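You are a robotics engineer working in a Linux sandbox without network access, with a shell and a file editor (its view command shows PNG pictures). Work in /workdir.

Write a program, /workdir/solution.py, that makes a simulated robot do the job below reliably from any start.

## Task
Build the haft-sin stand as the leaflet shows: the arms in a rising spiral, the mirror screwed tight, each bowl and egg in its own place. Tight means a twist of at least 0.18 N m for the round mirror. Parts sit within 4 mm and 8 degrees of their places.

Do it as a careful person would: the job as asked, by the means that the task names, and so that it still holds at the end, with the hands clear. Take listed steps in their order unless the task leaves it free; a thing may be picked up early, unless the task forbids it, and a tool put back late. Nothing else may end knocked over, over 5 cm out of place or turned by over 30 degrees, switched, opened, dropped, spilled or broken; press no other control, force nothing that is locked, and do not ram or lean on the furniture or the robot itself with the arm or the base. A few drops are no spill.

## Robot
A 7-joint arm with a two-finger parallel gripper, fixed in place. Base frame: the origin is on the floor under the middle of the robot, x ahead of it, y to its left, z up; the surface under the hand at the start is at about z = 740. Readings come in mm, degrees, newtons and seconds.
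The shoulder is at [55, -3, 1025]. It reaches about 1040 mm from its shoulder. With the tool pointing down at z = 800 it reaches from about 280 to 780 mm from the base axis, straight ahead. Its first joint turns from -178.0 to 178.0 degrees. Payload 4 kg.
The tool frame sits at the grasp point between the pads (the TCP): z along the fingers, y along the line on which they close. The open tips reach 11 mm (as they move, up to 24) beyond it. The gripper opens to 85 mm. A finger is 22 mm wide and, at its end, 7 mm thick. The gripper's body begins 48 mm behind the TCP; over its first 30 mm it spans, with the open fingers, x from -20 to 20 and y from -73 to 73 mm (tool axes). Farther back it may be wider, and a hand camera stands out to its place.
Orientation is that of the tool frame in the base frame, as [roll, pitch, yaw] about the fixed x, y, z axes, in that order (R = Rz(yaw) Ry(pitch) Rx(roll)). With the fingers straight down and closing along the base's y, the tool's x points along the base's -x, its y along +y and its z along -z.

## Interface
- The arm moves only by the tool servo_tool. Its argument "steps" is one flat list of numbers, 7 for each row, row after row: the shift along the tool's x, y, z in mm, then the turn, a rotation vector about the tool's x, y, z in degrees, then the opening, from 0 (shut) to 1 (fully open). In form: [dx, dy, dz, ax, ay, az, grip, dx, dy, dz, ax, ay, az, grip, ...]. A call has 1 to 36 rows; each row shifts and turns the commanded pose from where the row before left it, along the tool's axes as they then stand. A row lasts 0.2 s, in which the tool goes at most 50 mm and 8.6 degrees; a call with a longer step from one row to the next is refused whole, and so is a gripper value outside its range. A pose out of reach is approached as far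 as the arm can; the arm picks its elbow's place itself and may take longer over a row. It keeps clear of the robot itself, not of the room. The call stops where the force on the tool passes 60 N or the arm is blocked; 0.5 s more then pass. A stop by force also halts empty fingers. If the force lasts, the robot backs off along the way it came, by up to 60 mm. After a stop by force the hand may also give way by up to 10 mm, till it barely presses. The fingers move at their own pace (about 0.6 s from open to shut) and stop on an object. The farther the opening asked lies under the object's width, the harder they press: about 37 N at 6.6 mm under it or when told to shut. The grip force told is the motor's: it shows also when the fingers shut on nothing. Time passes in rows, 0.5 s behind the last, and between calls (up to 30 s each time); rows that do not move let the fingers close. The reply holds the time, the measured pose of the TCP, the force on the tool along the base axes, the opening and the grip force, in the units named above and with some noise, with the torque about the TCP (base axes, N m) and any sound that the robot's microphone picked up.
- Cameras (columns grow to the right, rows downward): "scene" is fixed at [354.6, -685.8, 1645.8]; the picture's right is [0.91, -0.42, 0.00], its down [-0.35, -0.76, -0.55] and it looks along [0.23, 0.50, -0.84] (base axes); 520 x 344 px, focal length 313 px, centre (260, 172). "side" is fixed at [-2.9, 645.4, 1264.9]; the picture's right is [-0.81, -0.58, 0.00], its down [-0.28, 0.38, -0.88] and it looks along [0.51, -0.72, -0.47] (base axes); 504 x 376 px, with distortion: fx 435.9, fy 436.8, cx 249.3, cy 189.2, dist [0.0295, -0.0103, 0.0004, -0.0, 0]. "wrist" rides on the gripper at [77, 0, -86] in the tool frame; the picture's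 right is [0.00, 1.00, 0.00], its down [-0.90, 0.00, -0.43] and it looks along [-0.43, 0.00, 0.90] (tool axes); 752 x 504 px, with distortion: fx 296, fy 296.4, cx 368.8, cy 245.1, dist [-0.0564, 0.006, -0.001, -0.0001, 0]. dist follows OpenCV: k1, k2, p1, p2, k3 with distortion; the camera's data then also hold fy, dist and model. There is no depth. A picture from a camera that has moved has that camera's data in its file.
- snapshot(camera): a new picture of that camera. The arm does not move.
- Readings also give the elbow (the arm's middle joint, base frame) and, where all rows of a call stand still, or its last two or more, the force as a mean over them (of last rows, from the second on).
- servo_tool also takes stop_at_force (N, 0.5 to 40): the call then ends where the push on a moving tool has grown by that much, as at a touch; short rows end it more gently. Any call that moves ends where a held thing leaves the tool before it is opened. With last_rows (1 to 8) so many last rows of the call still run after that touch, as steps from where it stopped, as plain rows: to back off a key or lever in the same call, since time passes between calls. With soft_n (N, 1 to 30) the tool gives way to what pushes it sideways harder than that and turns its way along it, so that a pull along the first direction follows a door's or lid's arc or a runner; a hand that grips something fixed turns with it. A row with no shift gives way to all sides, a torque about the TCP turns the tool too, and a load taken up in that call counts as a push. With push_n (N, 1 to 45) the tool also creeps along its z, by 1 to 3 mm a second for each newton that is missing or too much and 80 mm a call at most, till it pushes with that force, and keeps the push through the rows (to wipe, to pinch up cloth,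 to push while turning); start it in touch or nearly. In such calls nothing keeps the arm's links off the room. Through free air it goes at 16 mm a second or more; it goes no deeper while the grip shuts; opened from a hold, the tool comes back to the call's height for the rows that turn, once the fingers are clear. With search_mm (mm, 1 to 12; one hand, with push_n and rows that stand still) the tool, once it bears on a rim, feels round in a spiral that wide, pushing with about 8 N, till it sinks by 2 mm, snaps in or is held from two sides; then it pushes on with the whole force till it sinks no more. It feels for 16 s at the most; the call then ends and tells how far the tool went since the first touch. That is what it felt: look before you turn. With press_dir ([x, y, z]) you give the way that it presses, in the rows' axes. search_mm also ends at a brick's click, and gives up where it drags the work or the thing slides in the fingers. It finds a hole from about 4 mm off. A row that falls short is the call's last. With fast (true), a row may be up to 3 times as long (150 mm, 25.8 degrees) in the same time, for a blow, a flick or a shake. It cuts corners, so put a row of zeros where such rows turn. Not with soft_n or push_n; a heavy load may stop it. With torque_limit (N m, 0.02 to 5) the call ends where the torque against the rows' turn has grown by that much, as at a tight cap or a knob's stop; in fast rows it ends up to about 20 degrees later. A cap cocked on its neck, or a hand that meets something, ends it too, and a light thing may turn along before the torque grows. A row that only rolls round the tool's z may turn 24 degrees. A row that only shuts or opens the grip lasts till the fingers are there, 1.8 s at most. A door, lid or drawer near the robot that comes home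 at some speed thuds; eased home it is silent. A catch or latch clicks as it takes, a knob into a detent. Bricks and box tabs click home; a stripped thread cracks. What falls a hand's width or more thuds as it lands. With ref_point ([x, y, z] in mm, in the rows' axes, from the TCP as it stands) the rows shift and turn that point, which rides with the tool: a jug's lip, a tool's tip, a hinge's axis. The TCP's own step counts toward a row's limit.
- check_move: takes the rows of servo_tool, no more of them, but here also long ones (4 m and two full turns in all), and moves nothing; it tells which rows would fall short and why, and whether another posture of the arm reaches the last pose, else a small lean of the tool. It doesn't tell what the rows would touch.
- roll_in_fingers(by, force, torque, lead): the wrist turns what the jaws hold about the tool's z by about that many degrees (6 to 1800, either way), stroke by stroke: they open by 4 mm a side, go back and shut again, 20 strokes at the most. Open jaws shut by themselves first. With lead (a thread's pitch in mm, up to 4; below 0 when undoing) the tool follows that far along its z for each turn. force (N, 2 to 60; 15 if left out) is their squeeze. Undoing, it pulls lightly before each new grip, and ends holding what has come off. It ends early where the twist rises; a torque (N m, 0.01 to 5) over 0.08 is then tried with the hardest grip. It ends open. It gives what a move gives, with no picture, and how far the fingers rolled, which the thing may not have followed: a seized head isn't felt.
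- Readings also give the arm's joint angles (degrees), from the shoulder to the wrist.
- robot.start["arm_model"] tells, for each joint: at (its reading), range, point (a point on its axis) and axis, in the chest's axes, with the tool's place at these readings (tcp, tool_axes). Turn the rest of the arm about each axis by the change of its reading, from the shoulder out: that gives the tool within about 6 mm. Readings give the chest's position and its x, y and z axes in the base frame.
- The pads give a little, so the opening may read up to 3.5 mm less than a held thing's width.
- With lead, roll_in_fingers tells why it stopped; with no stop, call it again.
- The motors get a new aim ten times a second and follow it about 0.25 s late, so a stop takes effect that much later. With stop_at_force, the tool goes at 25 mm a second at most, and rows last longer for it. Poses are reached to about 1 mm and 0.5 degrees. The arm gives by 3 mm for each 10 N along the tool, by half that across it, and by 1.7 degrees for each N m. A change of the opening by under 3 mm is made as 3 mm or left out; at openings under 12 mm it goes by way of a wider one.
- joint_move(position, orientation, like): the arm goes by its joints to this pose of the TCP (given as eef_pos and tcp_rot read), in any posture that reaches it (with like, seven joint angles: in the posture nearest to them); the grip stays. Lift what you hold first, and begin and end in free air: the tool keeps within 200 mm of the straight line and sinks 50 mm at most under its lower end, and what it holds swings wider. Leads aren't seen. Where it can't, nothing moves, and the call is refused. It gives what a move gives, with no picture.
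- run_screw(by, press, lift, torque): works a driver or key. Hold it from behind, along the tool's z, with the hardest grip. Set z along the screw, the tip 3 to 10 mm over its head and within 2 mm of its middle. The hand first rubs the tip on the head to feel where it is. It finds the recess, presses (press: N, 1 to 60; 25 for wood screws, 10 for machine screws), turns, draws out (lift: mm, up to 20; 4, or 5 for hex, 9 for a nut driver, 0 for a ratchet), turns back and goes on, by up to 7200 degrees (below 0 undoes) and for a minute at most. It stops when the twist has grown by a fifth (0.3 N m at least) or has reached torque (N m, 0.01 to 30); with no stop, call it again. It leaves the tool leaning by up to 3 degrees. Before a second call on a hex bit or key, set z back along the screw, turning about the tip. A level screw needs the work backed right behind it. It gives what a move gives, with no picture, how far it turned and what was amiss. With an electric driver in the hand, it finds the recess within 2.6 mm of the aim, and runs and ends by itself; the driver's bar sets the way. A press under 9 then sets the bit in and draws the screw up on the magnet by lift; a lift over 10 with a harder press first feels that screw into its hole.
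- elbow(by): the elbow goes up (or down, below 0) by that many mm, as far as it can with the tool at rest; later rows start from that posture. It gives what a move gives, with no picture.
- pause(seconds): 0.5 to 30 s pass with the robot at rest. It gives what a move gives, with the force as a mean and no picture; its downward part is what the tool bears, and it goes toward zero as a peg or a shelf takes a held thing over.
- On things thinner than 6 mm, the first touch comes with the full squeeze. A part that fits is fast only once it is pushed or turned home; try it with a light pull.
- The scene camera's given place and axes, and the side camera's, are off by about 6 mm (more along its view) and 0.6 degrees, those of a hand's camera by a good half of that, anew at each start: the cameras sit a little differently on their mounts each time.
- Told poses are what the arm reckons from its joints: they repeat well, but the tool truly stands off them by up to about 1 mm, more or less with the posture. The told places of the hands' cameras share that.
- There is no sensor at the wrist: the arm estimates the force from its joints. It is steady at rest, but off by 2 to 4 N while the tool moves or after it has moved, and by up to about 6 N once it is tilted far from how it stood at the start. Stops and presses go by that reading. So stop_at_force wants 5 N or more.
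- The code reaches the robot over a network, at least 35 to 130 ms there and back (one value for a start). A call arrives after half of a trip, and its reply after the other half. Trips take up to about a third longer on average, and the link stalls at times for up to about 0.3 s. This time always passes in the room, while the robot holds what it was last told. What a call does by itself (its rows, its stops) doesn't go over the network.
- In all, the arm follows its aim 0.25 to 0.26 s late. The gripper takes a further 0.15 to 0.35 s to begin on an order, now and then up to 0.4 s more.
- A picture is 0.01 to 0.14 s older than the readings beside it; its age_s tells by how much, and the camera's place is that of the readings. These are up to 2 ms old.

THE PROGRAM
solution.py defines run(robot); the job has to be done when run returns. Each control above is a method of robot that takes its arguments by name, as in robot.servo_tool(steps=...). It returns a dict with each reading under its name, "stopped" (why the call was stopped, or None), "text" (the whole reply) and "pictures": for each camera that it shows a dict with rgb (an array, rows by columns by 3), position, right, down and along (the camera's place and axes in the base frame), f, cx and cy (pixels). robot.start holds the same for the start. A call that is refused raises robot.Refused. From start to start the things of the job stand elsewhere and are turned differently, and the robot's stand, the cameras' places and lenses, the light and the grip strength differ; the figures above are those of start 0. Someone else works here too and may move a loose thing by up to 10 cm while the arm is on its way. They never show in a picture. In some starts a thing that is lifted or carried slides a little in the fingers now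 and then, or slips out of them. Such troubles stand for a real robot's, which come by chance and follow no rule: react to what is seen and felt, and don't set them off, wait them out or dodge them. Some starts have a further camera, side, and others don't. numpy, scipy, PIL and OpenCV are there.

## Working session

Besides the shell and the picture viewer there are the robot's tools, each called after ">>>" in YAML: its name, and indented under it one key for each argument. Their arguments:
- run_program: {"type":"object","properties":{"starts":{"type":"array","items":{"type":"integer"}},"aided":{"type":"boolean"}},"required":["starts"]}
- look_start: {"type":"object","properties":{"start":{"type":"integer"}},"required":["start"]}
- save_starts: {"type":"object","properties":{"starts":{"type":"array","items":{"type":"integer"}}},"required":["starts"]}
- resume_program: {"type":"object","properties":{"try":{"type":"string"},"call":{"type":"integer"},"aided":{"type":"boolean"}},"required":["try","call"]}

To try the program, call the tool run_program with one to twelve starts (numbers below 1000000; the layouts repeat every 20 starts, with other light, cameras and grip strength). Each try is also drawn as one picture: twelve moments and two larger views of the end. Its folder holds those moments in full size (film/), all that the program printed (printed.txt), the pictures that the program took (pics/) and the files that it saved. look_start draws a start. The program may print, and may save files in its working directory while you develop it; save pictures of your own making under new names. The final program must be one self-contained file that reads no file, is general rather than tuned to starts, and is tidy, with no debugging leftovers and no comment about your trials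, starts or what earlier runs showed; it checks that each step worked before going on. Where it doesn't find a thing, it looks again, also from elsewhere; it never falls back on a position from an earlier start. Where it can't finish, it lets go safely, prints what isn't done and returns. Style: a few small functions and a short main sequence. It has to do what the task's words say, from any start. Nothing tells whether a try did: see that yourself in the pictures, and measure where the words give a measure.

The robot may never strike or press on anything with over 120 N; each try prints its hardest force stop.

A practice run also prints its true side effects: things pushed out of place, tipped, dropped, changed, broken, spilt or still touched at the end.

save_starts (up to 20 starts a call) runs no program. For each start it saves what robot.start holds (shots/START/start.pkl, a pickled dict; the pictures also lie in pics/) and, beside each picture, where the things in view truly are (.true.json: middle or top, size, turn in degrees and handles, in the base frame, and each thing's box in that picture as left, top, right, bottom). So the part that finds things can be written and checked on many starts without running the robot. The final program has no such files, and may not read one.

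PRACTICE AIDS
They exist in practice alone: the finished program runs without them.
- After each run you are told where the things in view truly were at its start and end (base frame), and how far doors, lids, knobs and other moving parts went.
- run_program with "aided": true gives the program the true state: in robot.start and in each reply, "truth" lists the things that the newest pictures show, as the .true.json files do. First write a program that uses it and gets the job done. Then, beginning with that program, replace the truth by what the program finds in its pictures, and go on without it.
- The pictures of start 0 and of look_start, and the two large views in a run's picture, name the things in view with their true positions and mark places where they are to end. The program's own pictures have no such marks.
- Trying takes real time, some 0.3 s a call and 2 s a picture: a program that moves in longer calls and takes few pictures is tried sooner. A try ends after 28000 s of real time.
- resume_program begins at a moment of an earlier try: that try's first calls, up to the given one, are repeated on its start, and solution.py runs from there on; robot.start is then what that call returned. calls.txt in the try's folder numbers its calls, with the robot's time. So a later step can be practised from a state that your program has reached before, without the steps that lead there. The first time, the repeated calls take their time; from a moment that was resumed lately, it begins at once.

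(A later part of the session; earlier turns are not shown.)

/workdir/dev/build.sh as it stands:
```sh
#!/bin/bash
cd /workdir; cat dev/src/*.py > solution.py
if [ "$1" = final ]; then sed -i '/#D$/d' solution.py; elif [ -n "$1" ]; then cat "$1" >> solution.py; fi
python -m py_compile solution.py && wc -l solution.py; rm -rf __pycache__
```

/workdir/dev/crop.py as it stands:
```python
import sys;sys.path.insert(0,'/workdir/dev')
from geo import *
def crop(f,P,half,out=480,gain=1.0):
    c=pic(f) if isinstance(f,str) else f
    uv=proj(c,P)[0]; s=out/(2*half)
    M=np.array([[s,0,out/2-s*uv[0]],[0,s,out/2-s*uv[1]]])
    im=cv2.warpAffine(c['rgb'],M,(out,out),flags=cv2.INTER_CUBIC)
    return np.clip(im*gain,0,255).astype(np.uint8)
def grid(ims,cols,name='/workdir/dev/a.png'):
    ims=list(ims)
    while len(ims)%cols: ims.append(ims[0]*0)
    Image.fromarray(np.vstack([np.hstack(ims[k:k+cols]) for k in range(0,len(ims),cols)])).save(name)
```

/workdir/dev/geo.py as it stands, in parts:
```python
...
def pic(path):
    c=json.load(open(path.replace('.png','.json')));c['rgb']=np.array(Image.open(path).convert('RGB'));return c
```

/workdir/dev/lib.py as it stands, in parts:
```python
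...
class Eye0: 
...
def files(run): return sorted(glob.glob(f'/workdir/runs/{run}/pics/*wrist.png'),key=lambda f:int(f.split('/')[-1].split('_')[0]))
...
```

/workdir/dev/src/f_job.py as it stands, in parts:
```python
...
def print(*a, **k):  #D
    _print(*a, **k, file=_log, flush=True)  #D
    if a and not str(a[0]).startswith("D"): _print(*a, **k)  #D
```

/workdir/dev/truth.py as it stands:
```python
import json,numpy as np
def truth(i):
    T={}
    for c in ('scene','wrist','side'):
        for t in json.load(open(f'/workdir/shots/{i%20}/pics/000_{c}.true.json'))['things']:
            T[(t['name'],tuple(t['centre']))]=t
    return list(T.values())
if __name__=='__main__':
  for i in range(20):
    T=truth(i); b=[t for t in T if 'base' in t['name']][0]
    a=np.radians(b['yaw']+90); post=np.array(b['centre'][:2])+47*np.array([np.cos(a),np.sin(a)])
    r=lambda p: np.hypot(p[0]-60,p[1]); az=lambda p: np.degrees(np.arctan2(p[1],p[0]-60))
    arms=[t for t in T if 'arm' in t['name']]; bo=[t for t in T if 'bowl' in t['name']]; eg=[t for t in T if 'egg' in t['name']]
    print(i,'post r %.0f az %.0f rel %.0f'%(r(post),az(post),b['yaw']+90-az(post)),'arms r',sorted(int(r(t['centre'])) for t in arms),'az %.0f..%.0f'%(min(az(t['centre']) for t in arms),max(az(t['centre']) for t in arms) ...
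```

>>> resume_program:
  try: "043_start84"
  call: 458

```text
start 84: the program ran to its end; ended at 2237 s after 582 calls; force stops 0; side effects: none; picture: runs/047_start84/film.png
truly, at the start (base frame, mm): marble base middle [558.0, -91.0, 814.0], turned -100.0 degrees; ring arm middle [390.0, 284.0, 753.0], turned -179.0 degrees; ring arm middle [389.0, 220.0, 753.0], turned 1.0 degrees; ring arm middle [392.0, 157.0, 753.0], turned -179.0 degrees; ring arm middle [386.0, 347.0, 753.0], turned 1.0 degrees; ring arm middle [552.0, 350.0, 753.0], turned -179.0 degrees; ring arm middle [551.0, 287.0, 753.0], turned 1.0 degrees; ring arm middle [555.0, 224.0, 753.0], turned -179.0 degrees; small bowl of garlic middle [579.0, -508.0, 776.0], turned -92.0 degrees; small bowl of wheat sprouts middle [494.0, -418.0, 774.0], turned -92.0 degrees; small bowl of samanu pudding middle [585.0, -335.0, 762.0], turned -92.0 degrees; small bowl of senjed berries middle [409.0, -329.0, 766.0], turned -92.0 degrees; small bowl of apple middle [491.0, -505.0, 776.0], turned -92.0 degrees; small bowl of sumac middle [582.0, -421.0, 766.0], turned -92.0 degrees; small bowl of coins middle [497.0, -332.0, 764.0], turned -92.0 degrees; red painted egg middle [333.0, -444.0, 773.0], turned -92.0 degrees
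truly, at the end (base frame, mm): marble base middle [566.0, -82.0, 814.0], turned -95.0 degrees; ring arm middle [629.0, -44.0, 852.0], turned 73.0 degrees; ring arm middle [572.0, -83.0, 783.0], turned 176.0 degrees; ring arm middle [586.0, -118.0, 797.0], turned -133.0 degrees; ring arm middle [654.0, -108.0, 825.0], turned -30.0 degrees; ring arm middle [622.0, -129.0, 811.0], turned -82.0 degrees; ring arm middle [656.0, -70.0, 838.0], turned 22.0 degrees; ring arm middle [591.0, -49.0, 864.0], turned 124.0 degrees; small bowl of garlic middle [579.0, -508.0, 776.0], turned -92.0 degrees; small bowl of wheat sprouts middle [491.0, -417.0, 774.0], turned -95.0 degrees; small bowl of samanu pudding middle [585.0, -335.0, 762.0], turned -92.0 degrees; small bowl of senjed berries middle [409.0, -329.0, 766.0], turned -92.0 degrees; small bowl of apple middle [491.0, -505.0, 776.0], turned -92.0 degrees; small bowl of sumac middle [582.0, -421.0, 766.0], turned -92.0 degrees; small bowl of coins middle [497.0, -332.0, 764.0], turned -92.0 degrees; red painted egg middle [333.0, -444.0, 773.0], turned -92.0 degrees
build reached []
```

```bash
cd /workdir; cat runs/047_start84/log.txt | grep -v "^D egg\|^D yellow\|^D uts\|^D sprouts" | cut -c1-170 | tail -62
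```

```text
D   arm 0.77 [-1.4  0.2  0.   0.   0.   0.1]
D   arm 0.77 [-1.1  0.3  0.   0.   0.   0.3]
D   arm 0.81 [-0.6  0.1  0.   0.   0.   0.8]
D   arm 0.84 [0.4 0.1 0.  0.  0.  0.6]
D   arm 0.06 [ 0.2 -0.1  0.   0.   0.   0.4]
D arm 0.56 [ 545.9   71.9 -110.8]; 
D   close an arm 0.76 0.53 [518.5   2.  780.6] 17 740 True
D ror 0.45 [ 518.8 -261.   164.4]; 
D   close the mirror 0.68 0.38 [ 518.9 -251.   751.7] 106 729 True
D pick the mirror 20.4 28 [529. -28. 770. 198.  16. 106.] 1145.3
D   locate 0.63 0.63 [-0.6 -2.5 12.2]
D   locate 0.66 0.66 [0.5 0.7 0.3]
D   locate 0.62 0.55 [ 0.3  0.8 -0.6]
D   grip 28.0 42.7 [-0.2 -2.7 -1.7  0.8  0.3 -0.1]
D   park 238 75 [540.  25. 781. 180. -15. 126.]
D   carry [870, 870, 930, 945, 945, 945, 937, 937, 937, 910, 910, 849, 812, 812, 812]
D   lower 1.1 [ 0.6  0.4 -1.   0.1 -0.1 -0.1] [0.7, 0.0, 0.4] True
D inspect 0.87 [-0.3 -0.1  0.1]
D arm 0.53 [ 545.2   72.6 -110.8]; 
D   close an arm 0.77 0.53 [518.4   1.9 780.3] 16 739 True
D ror 0.41 [545.9 234.7   8.8]; 
D   close the mirror 0.67 0.35 [539.6 240.4 758.4] 96 743 True
D pick the mirror 77.8 28 [537.  28. 773. 205.  34. 140.] 1480.7
D   locate 0.56 0.56 [ 0.2 -0.7  5.3]
D   locate 0.48 0.42 [ 0.  -0.3  1.3]
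D   locate 0.48 0.39 [-0.1 -0.7 -4.7]
D   grip 28.0 42.7 [ 0.4 -1.8 -2.6  0.1  0.1 -0.2]
D   park 78 10 [ 484.   48.  774.  180.  -50. -137.]
D   carry [809, 809, 809, 809, 812, 814, 815, 815, 815, 813, 810, 805, 805]
D   lower 2.7 [ 2.  -0.2 -1.8 -0.1  0.5  0.3] [2.0, -1.8, 1.0] True
D inspect 0.87 [ 0.1 -0.  -0. ]
D arm 0.55 [ 545.9   73.1 -110.1]; 
D   close an arm 0.78 0.53 [518.7   1.9 780.3] 16 739 True
D   close red egg 0.88 0.89 [ 332.5 -444.4  774.4] 3 744 True
D ror 0.46 [386.  347.6 148.6]; 
D   close the mirror 0.62 0.61 [382.2 347.2 762.9] 1 745 True
D pick an arm 3.6 10 [ 472.    5.  784.  184.   -6. -113.] 1889.2
D   locate 0.72 0.72 [ 0.1 -0.4  0. ]
D   locate 0.71 0.69 [-0.2  0.1  0. ]
D   locate 0.66 0.6 [-0.2  0.   0. ]
D   grip 9.9 42.3 [-0.4 -0.6  0.2 -0.3 -0.4  0.1]
D   park 35 0 [542.  24. 774. 180.  10. 157.]
D   carry [821, 821, 821, 821, 819, 816, 814, 812, 810, 807, 805, 805, 805]
D   lower -0.7 [-0.4  0.5  0.8  0.1 -0.4  0.1] [0.7, 0.1, 1.7] True
D inspect 0.88 [0.1 0.  0. ]
D arm 0.67 [ 600.7  224.  -178.9]; 
D   close senjed 0.82 0.8 [ 409.3 -328.7  773.9] 4 740 True
D ror 0.56 [383.1 343.3 149.2]; 
build reached []
D pick an arm 0.0 10 [545.  24. 772. 180.   0. 157.] 2142.4
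D   locate 0.72 0.72 [ 2.  -2.4  0.4]
D   locate 0.7 0.68 [ 0.2 -0.2 -0. ]
D   locate 0.64 0.55 [ 0.2 -0.   0. ]
D   grip 9.9 42.6 [-0.6 -0.  -0.  -0.2  0.  -0.1]
D insert [534.  -5. 886. 180.   0. 130.] 6.9
D   carry [803, 803, 803, 901, 901, 901, 928, 928, 928]
D   hold [0.64, 0.64] [ 0.7 -0.2 -3.4 -0. ] 9.9
D   base 439 0.9 [-0.9 -1.   0.1] 0.9 [-0.9 -1.   0.1]
D   hover [-0.2  0.2  0.3 -0.  -0.   0.2]
D   hold [0.64, 0.64] [ 0.1  0.1  0.1 -0. ] 9.9
D   lower -0.1 [ 0.8 -0.4  0.1  0.3 -0.2  0.2] [-2.2, -0.8, 0.9] True
D   placed 0.65 [ 1.3 -0.3  0.   0.   0.   0. ]
```

View /workdir/runs/047_start84/film.png

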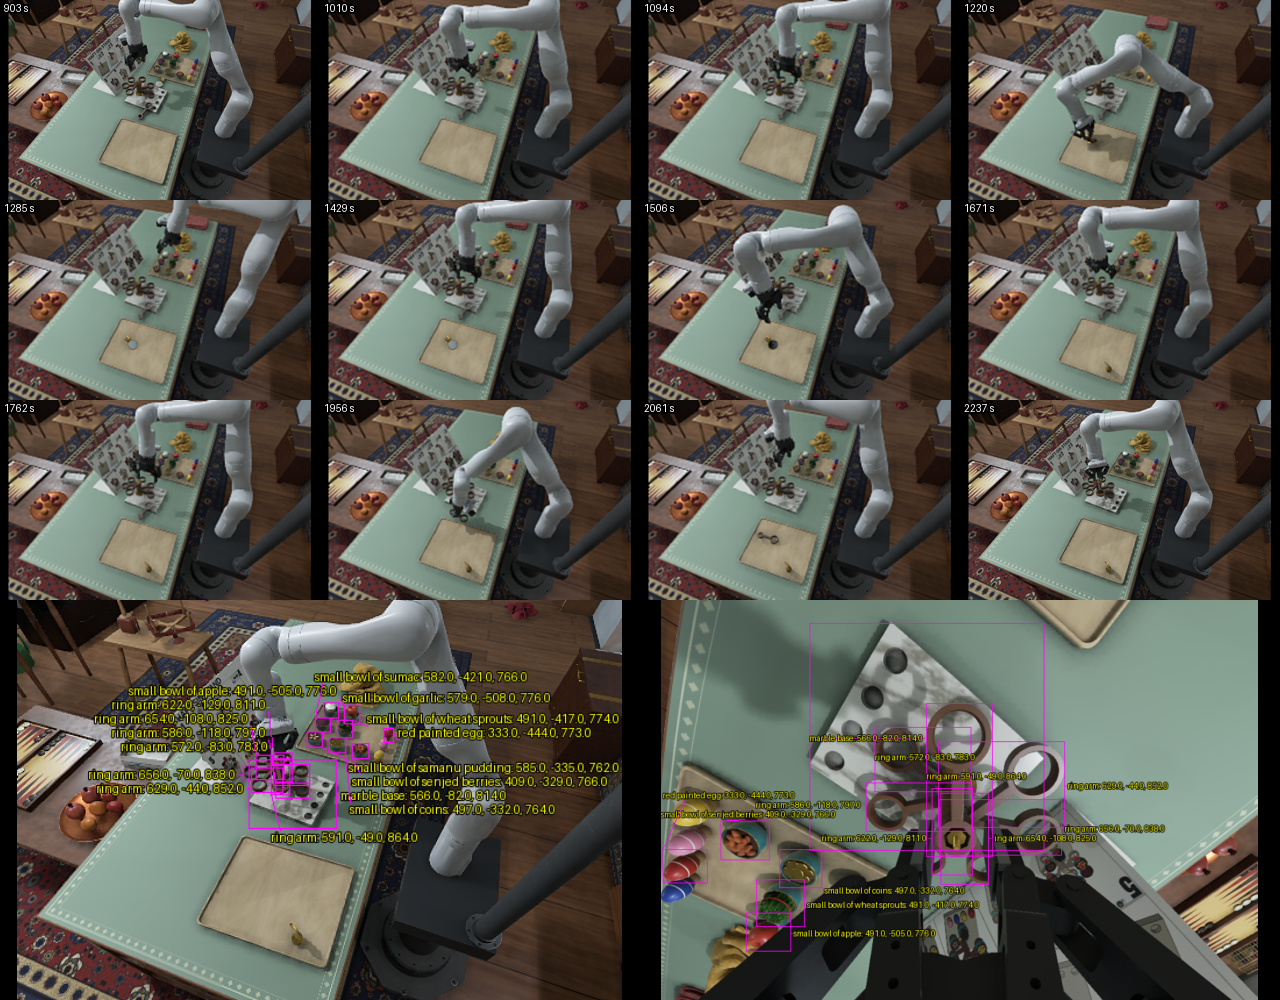

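```bash
cd /workdir; rm -rf dev/src_v5; cp -r dev/src dev/src_v5; dev/build.sh final; cp solution.py dev/final_v2.py; awk 'length>120' solution.py | wc -l; grep -n "#D\|debug\|pickle\|open(" solution.py | head; python -m pyflakes solution.py 2>&1 | head; grep -n "print(" solution.py
```

```text
1330 solution.py
0
python3.13: No module named pyflakes
1324:                print("The stand is built.")
1327:            print("Trouble:", trouble)
1330:    print("Not done:", "; ".join(builder.undone()) or "the last look at the stand failed")
```

>>> run_program:
  starts: [90,91,92,93,94,95,96,97,98,99]

```text
start 90: the program ran to its end; ended at 2669 s after 1390 calls; force stops 0; side effects: none; picture: runs/048_start90/film.png
truly, at the start (base frame, mm): marble base middle [527.0, -12.0, 814.0], turned -101.0 degrees; ring arm middle [388.0, 327.0, 753.0], turned -178.0 degrees; ring arm middle [388.0, 264.0, 753.0], turned 2.0 degrees; ring arm middle [392.0, 201.0, 753.0], turned -178.0 degrees; ring arm middle [383.0, 390.0, 753.0], turned 2.0 degrees; ring arm middle [549.0, 397.0, 753.0], turned -178.0 degrees; ring arm middle [549.0, 333.0, 753.0], turned 2.0 degrees; ring arm middle [554.0, 270.0, 753.0], turned -178.0 degrees; small bowl of garlic middle [584.0, -451.0, 776.0], turned -90.0 degrees; small bowl of wheat sprouts middle [496.0, -365.0, 774.0], turned -90.0 degrees; small bowl of samanu pudding middle [583.0, -278.0, 762.0], turned -90.0 degrees; small bowl of senjed berries middle [407.0, -279.0, 766.0], turned -90.0 degrees; small bowl of apple middle [496.0, -452.0, 776.0], turned -90.0 degrees; small bowl of sumac middle [584.0, -365.0, 766.0], turned -90.0 degrees; small bowl of coins middle [495.0, -279.0, 764.0],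 turned -90.0 degrees; red painted egg middle [336.0, -398.0, 773.0], turned -90.0 degrees
truly, at the end (base frame, mm): marble base middle [527.0, -12.0, 814.0], turned -101.0 degrees; ring arm middle [595.0, 18.0, 853.0], turned 65.0 degrees; ring arm middle [534.0, -13.0, 783.0], turned 169.0 degrees; ring arm middle [578.0, -65.0, 811.0], turned -89.0 degrees; ring arm middle [611.0, -48.0, 825.0], turned -37.0 degrees; ring arm middle [557.0, 18.0, 867.0], turned 116.0 degrees; ring arm middle [619.0, -11.0, 839.0], turned 13.0 degrees; ring arm middle [543.0, -49.0, 797.0], turned -140.0 degrees; small bowl of garlic middle [642.0, -71.0, 853.0], turned 89.0 degrees; small bowl of wheat sprouts middle [496.0, -6.0, 809.0], turned 10.0 degrees; small bowl of samanu pudding middle [515.0, -74.0, 811.0], turned -81.0 degrees; small bowl of senjed berries middle [578.0, -103.0, 829.0], turned -131.0 degrees; small bowl of apple middle [657.0, -2.0, 867.0], turned -131.0 degrees; small bowl of sumac middle [612.0, 53.0, 871.0], turned -110.0 degrees; small bowl of coins middle [540.0, 53.0, 883.0], turned -131.0 degrees; red painted egg middle [455.0, 72.0, 779.0], turned -120.0 degrees
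Trouble: apple is not where it was
The stand is built.

start 91: the program ran to its end; ended at 3262 s after 1651 calls; force stops 0; side effects: none; picture: runs/048_start91/film.png
truly, at the start (base frame, mm): marble base middle [630.0, 98.0, 814.0], turned -71.0 degrees; ring arm middle [478.0, 467.0, 753.0], turned -172.0 degrees; ring arm middle [484.0, 404.0, 753.0], turned 8.0 degrees; ring arm middle [495.0, 342.0, 753.0], turned -172.0 degrees; ring arm middle [466.0, 529.0, 753.0], turned 8.0 degrees; ring arm middle [631.0, 553.0, 753.0], turned -172.0 degrees; ring arm middle [637.0, 490.0, 753.0], turned 8.0 degrees; ring arm middle [649.0, 428.0, 753.0], turned -172.0 degrees; small bowl of garlic middle [688.0, -288.0, 776.0], turned -88.0 degrees; small bowl of wheat sprouts middle [597.0, -204.0, 774.0], turned -88.0 degrees; small bowl of samanu pudding middle [683.0, -115.0, 762.0], turned -88.0 degrees; small bowl of senjed berries middle [507.0, -120.0, 766.0], turned -88.0 degrees; small bowl of apple middle [600.0, -290.0, 776.0], turned -88.0 degrees; small bowl of sumac middle [685.0, -202.0, 766.0], turned -88.0 degrees; small bowl of coins middle [595.0, -118.0, 764.0], turned -88.0 degrees; red painted egg middle [438.0, -240.0, 773.0], turned -88.0 degrees
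truly, at the end (base frame, mm): marble base middle [630.0, 98.0, 814.0], turned -72.0 degrees; ring arm middle [700.0, 77.0, 811.0], turned -59.0 degrees; ring arm middle [675.0, 158.0, 853.0], turned 93.0 degrees; ring arm middle [642.0, 139.0, 867.0], turned 145.0 degrees; ring arm middle [710.0, 143.0, 839.0], turned 42.0 degrees; ring arm middle [636.0, 100.0, 783.0], turned -161.0 degrees; ring arm middle [721.0, 108.0, 825.0], turned -9.0 degrees; ring arm middle [663.0, 73.0, 797.0], turned -110.0 degrees; small bowl of garlic middle [759.0, 103.0, 853.0], turned -68.0 degrees; small bowl of wheat sprouts middle [600.0, 89.0, 809.0], turned -50.0 degrees; small bowl of samanu pudding middle [649.0, 38.0, 811.0], turned 0.0 degrees; small bowl of senjed berries middle [720.0, 45.0, 829.0], turned 57.0 degrees; small bowl of apple middle [738.0, 170.0, 867.0], turned -146.0 degrees; small bowl of sumac middle [674.0, 196.0, 871.0], turned -110.0 degrees; small bowl of coins middle [610.0, 161.0, 883.0], turned -130.0 degrees; red painted egg middle [527.0, 136.0, 779.0], turned -180.0 degrees
Trouble: a move was stopped (the held thing left the tool; the commanded pose is now the measured one)
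Trouble: senjed is not where it was
The stand is built.

start 92: the program ran to its end; ended at 2778 s after 1432 calls; force stops 0; side effects: none; picture: runs/048_start92/film.png
truly, at the start (base frame, mm): marble base middle [569.0, -64.0, 814.0], turned -95.0 degrees; ring arm middle [387.0, 320.0, 753.0], turned -179.0 degrees; ring arm middle [386.0, 257.0, 753.0], turned 1.0 degrees; ring arm middle [390.0, 194.0, 753.0], turned -179.0 degrees; ring arm middle [383.0, 384.0, 753.0], turned 1.0 degrees; ring arm middle [549.0, 388.0, 753.0], turned -179.0 degrees; ring arm middle [548.0, 324.0, 753.0], turned 1.0 degrees; ring arm middle [552.0, 261.0, 753.0], turned -179.0 degrees; small bowl of garlic middle [584.0, -426.0, 776.0], turned -89.0 degrees; small bowl of wheat sprouts middle [495.0, -340.0, 774.0], turned -89.0 degrees; small bowl of samanu pudding middle [582.0, -253.0, 762.0], turned -89.0 degrees; small bowl of senjed berries middle [406.0, -255.0, 766.0], turned -89.0 degrees; small bowl of apple middle [496.0, -427.0, 776.0], turned -89.0 degrees; small bowl of sumac middle [583.0, -339.0, 766.0], turned -89.0 degrees; small bowl of coins middle [494.0, -254.0, 764.0], turned -89.0 degrees; red painted egg middle [335.0, -374.0, 773.0], turned -89.0 degrees
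truly, at the end (base frame, mm): marble base middle [569.0, -64.0, 814.0], turned -95.0 degrees; ring arm middle [633.0, -27.0, 853.0], turned 70.0 degrees; ring arm middle [660.0, -54.0, 839.0], turned 19.0 degrees; ring arm middle [624.0, -111.0, 811.0], turned -83.0 degrees; ring arm middle [656.0, -91.0, 825.0], turned -31.0 degrees; ring arm middle [588.0, -100.0, 797.0], turned -134.0 degrees; ring arm middle [575.0, -64.0, 783.0], turned 175.0 degrees; ring arm middle [595.0, -31.0, 867.0], turned 121.0 degrees; small bowl of garlic middle [689.0, -111.0, 853.0], turned -85.0 degrees; small bowl of wheat sprouts middle [536.0, -61.0, 809.0], turned 6.0 degrees; small bowl of samanu pudding middle [562.0, -127.0, 811.0], turned 55.0 degrees; small bowl of senjed berries middle [629.0, -149.0, 829.0], turned 46.0 degrees; small bowl of apple middle [696.0, -41.0, 867.0], turned -156.0 degrees; small bowl of sumac middle [646.0, 9.0, 871.0], turned -114.0 degrees; small bowl of coins middle [575.0, 2.0, 883.0], turned -134.0 degrees; red painted egg middle [489.0, 12.0, 779.0], turned 175.0 degrees
Trouble: apple is not where it was
The stand is built.

start 93: the program ran to its end; ended at 2775 s after 1438 calls; force stops 0; side effects: none; picture: runs/048_start93/film.png
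truly, at the start (base frame, mm): marble base middle [550.0, 86.0, 814.0], turned -75.0 degrees; ring arm middle [402.0, 421.0, 753.0], turned 177.0 degrees; ring arm middle [397.0, 358.0, 753.0], turned -3.0 degrees; ring arm middle [396.0, 295.0, 753.0], turned 177.0 degrees; ring arm middle [403.0, 484.0, 753.0], turned -3.0 degrees; ring arm middle [569.0, 476.0, 753.0], turned 177.0 degrees; ring arm middle [563.0, 413.0, 753.0], turned -3.0 degrees; ring arm middle [563.0, 350.0, 753.0], turned 177.0 degrees; small bowl of garlic middle [588.0, -317.0, 776.0], turned -85.0 degrees; small bowl of wheat sprouts middle [492.0, -239.0, 774.0], turned -85.0 degrees; small bowl of samanu pudding middle [572.0, -145.0, 762.0], turned -85.0 degrees; small bowl of senjed berries middle [397.0, -161.0, 766.0], turned -85.0 degrees; small bowl of apple middle [500.0, -325.0, 776.0], turned -85.0 degrees; small bowl of sumac middle [580.0, -231.0, 766.0], turned -85.0 degrees; small bowl of coins middle [485.0, -153.0, 764.0], turned -85.0 degrees; red painted egg middle [336.0, -285.0, 773.0], turned -85.0 degrees
truly, at the end (base frame, mm): marble base middle [550.0, 88.0, 814.0], turned -78.0 degrees; ring arm middle [618.0, 59.0, 811.0], turned -64.0 degrees; ring arm middle [641.0, 88.0, 825.0], turned -14.0 degrees; ring arm middle [580.0, 59.0, 797.0], turned -115.0 degrees; ring arm middle [557.0, 89.0, 783.0], turned -167.0 degrees; ring arm middle [600.0, 143.0, 853.0], turned 88.0 degrees; ring arm middle [634.0, 125.0, 839.0], turned 37.0 degrees; ring arm middle [566.0, 127.0, 867.0], turned 140.0 degrees; small bowl of garlic middle [678.0, 79.0, 853.0], turned -72.0 degrees; small bowl of wheat sprouts middle [519.0, 80.0, 809.0], turned 128.0 degrees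; small bowl of samanu pudding middle [564.0, 24.0, 811.0], turned -62.0 degrees; small bowl of senjed berries middle [634.0, 25.0, 829.0], turned 81.0 degrees; small bowl of apple middle [665.0, 148.0, 867.0], turned -142.0 degrees; small bowl of sumac middle [601.0, 181.0, 871.0], turned -103.0 degrees; small bowl of coins middle [537.0, 152.0, 883.0], turned -122.0 degrees; red painted egg middle [451.0, 137.0, 779.0], turned -173.0 degrees
Trouble: senjed is not where it was
The stand is built.

start 94: the program ran to its end; ended at 2714 s after 1420 calls; force stops 0; side effects: none; picture: runs/048_start94/film.png
truly, at the start (base frame, mm): marble base middle [457.0, 439.0, 814.0], turned -57.0 degrees; ring arm middle [106.0, 576.0, 753.0], turned -141.0 degrees; ring arm middle [144.0, 526.0, 753.0], turned 39.0 degrees; ring arm middle [186.0, 478.0, 753.0], turned -141.0 degrees; ring arm middle [64.0, 623.0, 753.0], turned 39.0 degrees; ring arm middle [193.0, 729.0, 753.0], turned -141.0 degrees; ring arm middle [231.0, 678.0, 753.0], turned 39.0 degrees; ring arm middle [273.0, 631.0, 753.0], turned -141.0 degrees; small bowl of garlic middle [792.0, 161.0, 776.0], turned -42.0 degrees; small bowl of wheat sprouts middle [669.0, 153.0, 774.0], turned -42.0 degrees; small bowl of samanu pudding middle [664.0, 276.0, 762.0], turned -42.0 degrees; small bowl of senjed berries middle [546.0, 145.0, 766.0], turned -42.0 degrees; small bowl of apple middle [734.0, 95.0, 776.0], turned -42.0 degrees; small bowl of sumac middle [728.0, 219.0, 766.0], turned -42.0 degrees; small bowl of coins middle [605.0, 211.0, 764.0], turned -42.0 degrees; red painted egg middle [586.0, 13.0, 773.0], turned -42.0 degrees
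truly, at the end (base frame, mm): marble base middle [457.0, 439.0, 814.0], turned -57.0 degrees; ring arm middle [495.0, 423.0, 797.0], turned -96.0 degrees; ring arm middle [530.0, 436.0, 811.0], turned -45.0 degrees; ring arm middle [523.0, 503.0, 839.0], turned 57.0 degrees; ring arm middle [542.0, 471.0, 825.0], turned 6.0 degrees; ring arm middle [462.0, 443.0, 783.0], turned -147.0 degrees; ring arm middle [486.0, 508.0, 853.0], turned 107.0 degrees; ring arm middle [458.0, 482.0, 867.0], turned 159.0 degrees; small bowl of garlic middle [581.0, 475.0, 853.0], turned 21.0 degrees; small bowl of wheat sprouts middle [430.0, 421.0, 809.0], turned -129.0 degrees; small bowl of samanu pudding middle [491.0, 384.0, 811.0], turned -30.0 degrees; small bowl of senjed berries middle [557.0, 409.0, 829.0], turned -19.0 degrees; small bowl of apple middle [544.0, 535.0, 867.0], turned 111.0 degrees; small bowl of sumac middle [475.0, 544.0, 871.0], turned -59.0 degrees; small bowl of coins middle [423.0, 496.0, 883.0], turned -29.0 degrees; red painted egg middle [347.0, 451.0, 779.0], turned -60.0 degrees
Trouble: apple is not where it was
The stand is built.

start 95: the program ran to its end; ended at 2597 s after 1292 calls; force stops 0; side effects: none; picture: runs/048_start95/film.png
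truly, at the start (base frame, mm): marble base middle [421.0, 427.0, 814.0], turned -49.0 degrees; ring arm middle [82.0, 552.0, 753.0], turned -128.0 degrees; ring arm middle [130.0, 510.0, 753.0], turned 52.0 degrees; ring arm middle [182.0, 473.0, 753.0], turned -128.0 degrees; ring arm middle [31.0, 589.0, 753.0], turned 52.0 degrees; ring arm middle [134.0, 719.0, 753.0], turned -128.0 degrees; ring arm middle [182.0, 678.0, 753.0], turned 52.0 degrees; ring arm middle [233.0, 641.0, 753.0], turned -128.0 degrees; small bowl of garlic middle [721.0, 148.0, 776.0], turned -50.0 degrees; small bowl of wheat sprouts middle [598.0, 157.0, 774.0], turned -50.0 degrees; small bowl of samanu pudding middle [609.0, 280.0, 762.0], turned -50.0 degrees; small bowl of senjed berries middle [475.0, 166.0, 766.0], turned -50.0 degrees; small bowl of apple middle [654.0, 91.0, 776.0], turned -50.0 degrees; small bowl of sumac middle [665.0, 214.0, 766.0], turned -50.0 degrees; small bowl of coins middle [542.0, 223.0, 764.0], turned -50.0 degrees; red painted egg middle [497.0, 29.0, 773.0], turned -50.0 degrees
truly, at the end (base frame, mm): marble base middle [422.0, 427.0, 814.0], turned -49.0 degrees; ring arm middle [461.0, 416.0, 797.0], turned -88.0 degrees; ring arm middle [478.0, 499.0, 839.0], turned 65.0 degrees; ring arm middle [440.0, 498.0, 853.0], turned 116.0 degrees; ring arm middle [426.0, 431.0, 783.0], turned -139.0 degrees; ring arm middle [417.0, 469.0, 867.0], turned 167.0 degrees; ring arm middle [502.0, 469.0, 825.0], turned 13.0 degrees; ring arm middle [494.0, 433.0, 811.0], turned -37.0 degrees; small bowl of garlic middle [540.0, 478.0, 853.0], turned -49.0 degrees; small bowl of wheat sprouts middle [398.0, 405.0, 809.0], turned 51.0 degrees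; small bowl of samanu pudding middle [463.0, 377.0, 811.0], turned -29.0 degrees; small bowl of senjed berries middle [525.0, 410.0, 829.0], turned -89.0 degrees; small bowl of apple middle [495.0, 533.0, 867.0], turned -109.0 degrees; small bowl of sumac middle [423.0, 532.0, 871.0], turned -70.0 degrees; small bowl of coins middle [380.0, 477.0, 883.0], turned -39.0 degrees; red painted egg middle [311.0, 422.0, 779.0], turned -139.0 degrees
The stand is built.

start 96: the program ran to its end; ended at 2851 s after 1480 calls; force stops 0; side effects: none; picture: runs/048_start96/film.png
truly, at the start (base frame, mm): marble base middle [442.0, 496.0, 814.0], turned -35.0 degrees; ring arm middle [92.0, 596.0, 753.0], turned -123.0 degrees; ring arm middle [144.0, 559.0, 753.0], turned 57.0 degrees; ring arm middle [198.0, 527.0, 753.0], turned -123.0 degrees; ring arm middle [37.0, 628.0, 753.0], turned 57.0 degrees; ring arm middle [127.0, 768.0, 753.0], turned -123.0 degrees; ring arm middle [179.0, 732.0, 753.0], turned 57.0 degrees; ring arm middle [234.0, 700.0, 753.0], turned -123.0 degrees; small bowl of garlic middle [748.0, 190.0, 776.0], turned -45.0 degrees; small bowl of wheat sprouts middle [624.0, 189.0, 774.0], turned -45.0 degrees; small bowl of samanu pudding middle [626.0, 312.0, 762.0], turned -45.0 degrees; small bowl of senjed berries middle [501.0, 188.0, 766.0], turned -45.0 degrees; small bowl of apple middle [685.0, 128.0, 776.0], turned -45.0 degrees; small bowl of sumac middle [687.0, 251.0, 766.0], turned -45.0 degrees; small bowl of coins middle [563.0, 250.0, 764.0], turned -45.0 degrees; red painted egg middle [533.0, 54.0, 773.0], turned -45.0 degrees
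truly, at the end (base frame, mm): marble base middle [442.0, 497.0, 814.0], turned -36.0 degrees; ring arm middle [427.0, 537.0, 867.0], turned -180.0 degrees; ring arm middle [444.0, 572.0, 853.0], turned 129.0 degrees; ring arm middle [511.0, 520.0, 811.0], turned -24.0 degrees; ring arm middle [510.0, 558.0, 825.0], turned 27.0 degrees; ring arm middle [446.0, 502.0, 783.0], turned -126.0 degrees; ring arm middle [480.0, 580.0, 839.0], turned 78.0 degrees; ring arm middle [483.0, 496.0, 797.0], turned -75.0 degrees; small bowl of garlic middle [544.0, 575.0, 853.0], turned -40.0 degrees; small bowl of wheat sprouts middle [423.0, 472.0, 809.0], turned -11.0 degrees; small bowl of samanu pudding middle [493.0, 459.0, 811.0], turned 29.0 degrees; small bowl of senjed berries middle [547.0, 506.0, 829.0], turned -91.0 degrees; small bowl of apple middle [489.0, 618.0, 867.0], turned -91.0 degrees; small bowl of sumac middle [420.0, 601.0, 871.0], turned -71.0 degrees; small bowl of coins middle [389.0, 537.0, 883.0], turned -92.0 degrees; red painted egg middle [330.0, 467.0, 781.0], turned -133.0 degrees
Trouble: coins is not where it was
The stand is built.

start 97: the program ran to its end; ended at 2734 s after 1440 calls; force stops 0; side effects: none; picture: runs/048_start97/film.png
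truly, at the start (base frame, mm): marble base middle [484.0, 389.0, 814.0], turned -38.0 degrees; ring arm middle [63.0, 558.0, 753.0], turned -145.0 degrees; ring arm middle [97.0, 505.0, 753.0], turned 35.0 degrees; ring arm middle [136.0, 455.0, 753.0], turned -145.0 degrees; ring arm middle [24.0, 608.0, 753.0], turned 35.0 degrees; ring arm middle [159.0, 705.0, 753.0], turned -145.0 degrees; ring arm middle [194.0, 652.0, 753.0], turned 35.0 degrees; ring arm middle [233.0, 602.0, 753.0], turned -145.0 degrees; small bowl of garlic middle [750.0, 136.0, 776.0], turned -42.0 degrees; small bowl of wheat sprouts middle [627.0, 128.0, 774.0], turned -42.0 degrees; small bowl of samanu pudding middle [621.0, 251.0, 762.0], turned -42.0 degrees; small bowl of senjed berries middle [504.0, 120.0, 766.0], turned -42.0 degrees; small bowl of apple middle [691.0, 70.0, 776.0], turned -42.0 degrees; small bowl of sumac middle [685.0, 194.0, 766.0], turned -42.0 degrees; small bowl of coins middle [562.0, 185.0, 764.0], turned -42.0 degrees; red painted egg middle [544.0, -13.0, 773.0], turned -42.0 degrees
truly, at the end (base frame, mm): marble base middle [484.0, 390.0, 814.0], turned -38.0 degrees; ring arm middle [525.0, 387.0, 797.0], turned -76.0 degrees; ring arm middle [488.0, 395.0, 783.0], turned -127.0 degrees; ring arm middle [471.0, 431.0, 867.0], turned 178.0 degrees; ring arm middle [554.0, 448.0, 825.0], turned 26.0 degrees; ring arm middle [554.0, 411.0, 811.0], turned -25.0 degrees; ring arm middle [525.0, 472.0, 839.0], turned 76.0 degrees; ring arm middle [488.0, 464.0, 853.0], turned 127.0 degrees; small bowl of garlic middle [589.0, 465.0, 853.0], turned -30.0 degrees; small bowl of wheat sprouts middle [465.0, 364.0, 809.0], turned 170.0 degrees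; small bowl of samanu pudding middle [535.0, 350.0, 811.0], turned 101.0 degrees; small bowl of senjed berries middle [588.0, 395.0, 829.0], turned 100.0 degrees; small bowl of apple middle [534.0, 509.0, 867.0], turned -99.0 degrees; small bowl of sumac middle [466.0, 495.0, 871.0], turned -104.0 degrees; small bowl of coins middle [433.0, 432.0, 883.0], turned -79.0 degrees; red painted egg middle [377.0, 363.0, 779.0], turned -130.0 degrees
Trouble: sumac is not where it was
The stand is built.

start 98: the program ran to its end; ended at 2381 s after 1293 calls; force stops 0; side effects: none; picture: runs/048_start98/film.png
truly, at the start (base frame, mm): marble base middle [546.0, 70.0, 814.0], turned -97.0 degrees; ring arm middle [408.0, 423.0, 753.0], turned 171.0 degrees; ring arm middle [396.0, 361.0, 753.0], turned -9.0 degrees; ring arm middle [389.0, 298.0, 753.0], turned 171.0 degrees; ring arm middle [415.0, 486.0, 753.0], turned -9.0 degrees; ring arm middle [580.0, 461.0, 753.0], turned 171.0 degrees; ring arm middle [568.0, 399.0, 753.0], turned -9.0 degrees; ring arm middle [561.0, 336.0, 753.0], turned 171.0 degrees; small bowl of garlic middle [571.0, -332.0, 776.0], turned -94.0 degrees; small bowl of wheat sprouts middle [490.0, -239.0, 774.0], turned -94.0 degrees; small bowl of samanu pudding middle [584.0, -160.0, 762.0], turned -94.0 degrees; small bowl of senjed berries middle [409.0, -146.0, 766.0], turned -94.0 degrees; small bowl of apple middle [483.0, -326.0, 776.0], turned -94.0 degrees; small bowl of sumac middle [578.0, -246.0, 766.0], turned -94.0 degrees; small bowl of coins middle [497.0, -153.0, 764.0], turned -94.0 degrees; red painted egg middle [328.0, -259.0, 773.0], turned -94.0 degrees
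truly, at the end (base frame, mm): marble base middle [546.0, 70.0, 814.0], turned -98.0 degrees; ring arm middle [564.0, 33.0, 797.0], turned -137.0 degrees; ring arm middle [599.0, 20.0, 811.0], turned -85.0 degrees; ring arm middle [612.0, 103.0, 853.0], turned 67.0 degrees; ring arm middle [631.0, 38.0, 825.0], turned -35.0 degrees; ring arm middle [574.0, 102.0, 867.0], turned 118.0 degrees; ring arm middle [552.0, 69.0, 783.0], turned 172.0 degrees; ring arm middle [637.0, 75.0, 839.0], turned 16.0 degrees; small bowl of garlic middle [662.0, 16.0, 853.0], turned -93.0 degrees; small bowl of wheat sprouts middle [514.0, 75.0, 809.0], turned -72.0 degrees; small bowl of samanu pudding middle [536.0, 6.0, 811.0], turned -73.0 degrees; small bowl of senjed berries middle [602.0, -19.0, 829.0], turned -73.0 degrees; small bowl of apple middle [673.0, 86.0, 867.0], turned -151.0 degrees; small bowl of sumac middle [628.0, 139.0, 871.0], turned -113.0 degrees; small bowl of coins middle [557.0, 135.0, 883.0], turned -82.0 degrees; red painted egg middle [469.0, 151.0, 779.0], turned 167.0 degrees
The stand is built.

start 99: the program ran to its end; ended at 2603 s after 1379 calls; force stops 0; side effects: none; picture: runs/048_start99/film.png
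truly, at the start (base frame, mm): marble base middle [542.0, 16.0, 814.0], turned -83.0 degrees; ring arm middle [390.0, 340.0, 753.0], turned 175.0 degrees; ring arm middle [382.0, 278.0, 753.0], turned -5.0 degrees; ring arm middle [379.0, 214.0, 753.0], turned 175.0 degrees; ring arm middle [393.0, 404.0, 753.0], turned -5.0 degrees; ring arm middle [559.0, 389.0, 753.0], turned 175.0 degrees; ring arm middle [551.0, 326.0, 753.0], turned -5.0 degrees; ring arm middle [548.0, 263.0, 753.0], turned 175.0 degrees; small bowl of garlic middle [563.0, -408.0, 776.0], turned -92.0 degrees; small bowl of wheat sprouts middle [478.0, -319.0, 774.0], turned -92.0 degrees; small bowl of samanu pudding middle [569.0, -235.0, 762.0], turned -92.0 degrees; small bowl of senjed berries middle [393.0, -229.0, 766.0], turned -92.0 degrees; small bowl of apple middle [476.0, -405.0, 776.0], turned -92.0 degrees; small bowl of sumac middle [566.0, -322.0, 766.0], turned -92.0 degrees; small bowl of coins middle [481.0, -232.0, 764.0], turned -92.0 degrees; red painted egg middle [317.0, -345.0, 773.0], turned -92.0 degrees
truly, at the end (base frame, mm): marble base middle [542.0, 16.0, 814.0], turned -83.0 degrees; ring arm middle [606.0, -19.0, 811.0], turned -71.0 degrees; ring arm middle [548.0, 17.0, 783.0], turned -173.0 degrees; ring arm middle [569.0, -15.0, 797.0], turned -122.0 degrees; ring arm middle [633.0, 7.0, 825.0], turned -20.0 degrees; ring arm middle [562.0, 54.0, 867.0], turned 133.0 degrees; ring arm middle [629.0, 45.0, 839.0], turned 31.0 degrees; ring arm middle [598.0, 66.0, 853.0], turned 82.0 degrees; small bowl of garlic middle [669.0, -6.0, 853.0], turned -75.0 degrees; small bowl of wheat sprouts middle [510.0, 12.0, 809.0], turned 124.0 degrees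; small bowl of samanu pudding middle [549.0, -47.0, 811.0], turned -12.0 degrees; small bowl of senjed berries middle [618.0, -55.0, 829.0], turned 45.0 degrees; small bowl of apple middle [663.0, 64.0, 867.0], turned -157.0 degrees; small bowl of sumac middle [603.0, 103.0, 871.0], turned -156.0 degrees; small bowl of coins middle [536.0, 83.0, 883.0], turned -137.0 degrees; red painted egg middle [448.0, 74.0, 779.0], turned -176.0 degrees
The stand is built.
```

```bash
cd /workdir; ls runs/048_start96 runs/048_start96/film; cat runs/048_start91/printed.txt; grep -n -i "thud\|left the tool\|click\|crack" runs/048_start9*/calls.txt | cut -c1-220 | head -20; head -3 runs/048_start96/calls.txt | cut -c1-300
```

```text
runs/048_start96:
calls.txt
film
film.png
pics
printed.txt
solution.py

runs/048_start96/film:
00_0s.png
01_50s.png
02_144s.png
03_264s.png
04_413s.png
05_639s.png
06_980s.png
07_1207s.png
08_1483s.png
09_1835s.png
10_2389s.png
11_2851s.png
Trouble: a move was stopped (the held thing left the tool; the commanded pose is now the measured one)
Trouble: senjed is not where it was
The stand is built.
1 1.1 s pause
2 1.8 s servo_tool
3 2.6 s servo_tool
```

View /workdir/runs/048_start96/film.png

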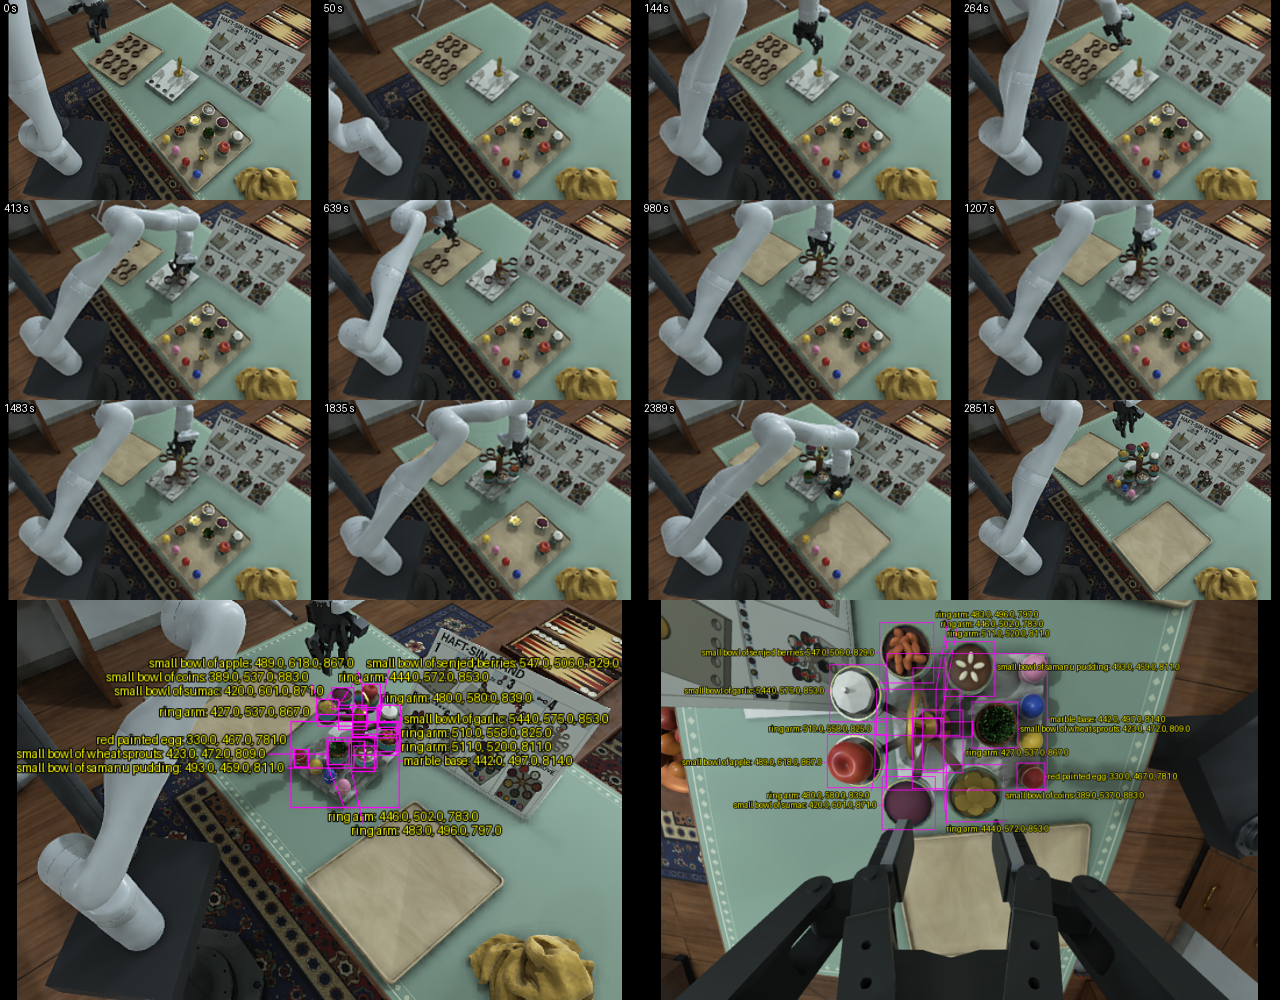

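```bash
cd /workdir/dev; cat > w37.py <<'E'
from lib import *
run=sys.argv[1]
fs=files(run); eye=Eye0()
print(len(fs), [f.split('/')[-1] for f in fs[-16:]])
ims=[cv2.resize(pic(f)['rgb'],(564,378)) for f in fs[-16:-4]]
from PIL import Image
Image.fromarray(np.vstack([np.hstack(ims[i:i+3]) for i in range(0,12,3)])).save('a.png')
E
python w37.py 048_start96; tail -130 ../runs/048_start96/calls.txt | head -100 | awk '{printf "%s %s %s | ", $1,$2,$4}'
```

```text
159 ['1429_wrist.png', '1436_wrist.png', '1443_wrist.png', '1447_wrist.png', '1450_wrist.png', '1475_wrist.png', '1484_wrist.png', '1494_wrist.png', '1498_wrist.png', '1501_wrist.png', '1520_wrist.png', '1527_wrist.png', '1531_wrist.png', '1539_wrist.png', '1543_wrist.png', '1550_wrist.png']
1345 2584.8 joint_move | 1346 2585.8 joint_move | 1347 2586.8 joint_move | 1348 2587.8 joint_move | 1349 2588.7 joint_move | 1350 2589.7 joint_move | 1351 2590.9 joint_move | 1352 2591.9 joint_move | 1353 2595.6 servo_tool | 1354 2596.6 pause | 1355 2596.7 snapshot | 1356 2598.0 servo_tool | 1357 2598.7 servo_tool | 1358 2605.0 servo_tool | 1359 2606.1 servo_tool | 1360 2607.9 servo_tool | 1361 2608.9 pause | 1362 2609.0 snapshot | 1363 2619.1 servo_tool | 1364 2626.1 servo_tool | 1365 2627.7 joint_move | 1366 2629.4 joint_move | 1367 2635.5 servo_tool | 1368 2636.6 pause | 1369 2636.6 snapshot | 1370 2637.9 servo_tool | 1371 2640.5 servo_tool | 1372 2641.5 pause | 1373 2641.6 snapshot | 1374 2644.6 servo_tool | 1375 2645.6 pause | 1376 2645.7 snapshot | 1377 2646.8 servo_tool | 1378 2648.4 servo_tool | 1379 2652.3 servo_tool | 1380 2653.3 joint_move | 1381 2654.2 joint_move | 1382 2655.1 joint_move | 1383 2656.1 joint_move | 1384 2658.6 joint_move | 1385 2661.0 joint_move | 1386 2663.3 joint_move | 1387 2665.7 joint_move | 1388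 2668.1 joint_move | 1389 2670.7 joint_move | 1390 2671.6 joint_move | 1391 2672.6 joint_move | 1392 2673.6 joint_move | 1393 2674.7 joint_move | 1394 2675.6 joint_move | 1395 2676.8 joint_move | 1396 2677.7 joint_move | 1397 2678.7 joint_move | 1398 2683.8 servo_tool | 1399 2684.9 pause | 1400 2684.9 snapshot | 1401 2686.2 servo_tool | 1402 2687.0 servo_tool | 1403 2691.2 servo_tool | 1404 2708.2 servo_tool | 1405 2710.1 servo_tool | 1406 2711.3 servo_tool | 1407 2713.0 servo_tool | 1408 2714.1 pause | 1409 2714.1 snapshot | 1410 2725.6 servo_tool | 1411 2732.5 servo_tool | 1412 2733.9 joint_move | 1413 2737.4 joint_move | 1414 2740.8 joint_move | 1415 2744.3 joint_move | 1416 2747.9 joint_move | 1417 2754.0 servo_tool | 1418 2755.1 pause | 1419 2755.2 snapshot | 1420 2757.1 servo_tool | 1421 2759.6 servo_tool | 1422 2760.7 pause | 1423 2760.7 snapshot | 1424 2764.0 servo_tool | 1425 2765.0 pause | 1426 2765.1 snapshot | 1427 2766.0 servo_tool | 1428 2767.6 servo_tool | 1429 2770.0 servo_tool | 1430 2770.9 joint_move | 1431 2771.9 joint_move | 1432 2774.4 joint_move | 1433 2777.0 joint_move | 1434 2779.5 joint_move | 1435 2782.1 joint_move | 1436 2784.7 joint_move | 1437 2785.6 joint_move | 1438 2786.6 joint_move | 1439 2787.5 joint_move | 1440 2788.8 joint_move | 1441 2789.8 joint_move | 1442 2792.2 servo_tool | 1443 2793.2 pause | 1444 2793.3 snapshot | 
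```

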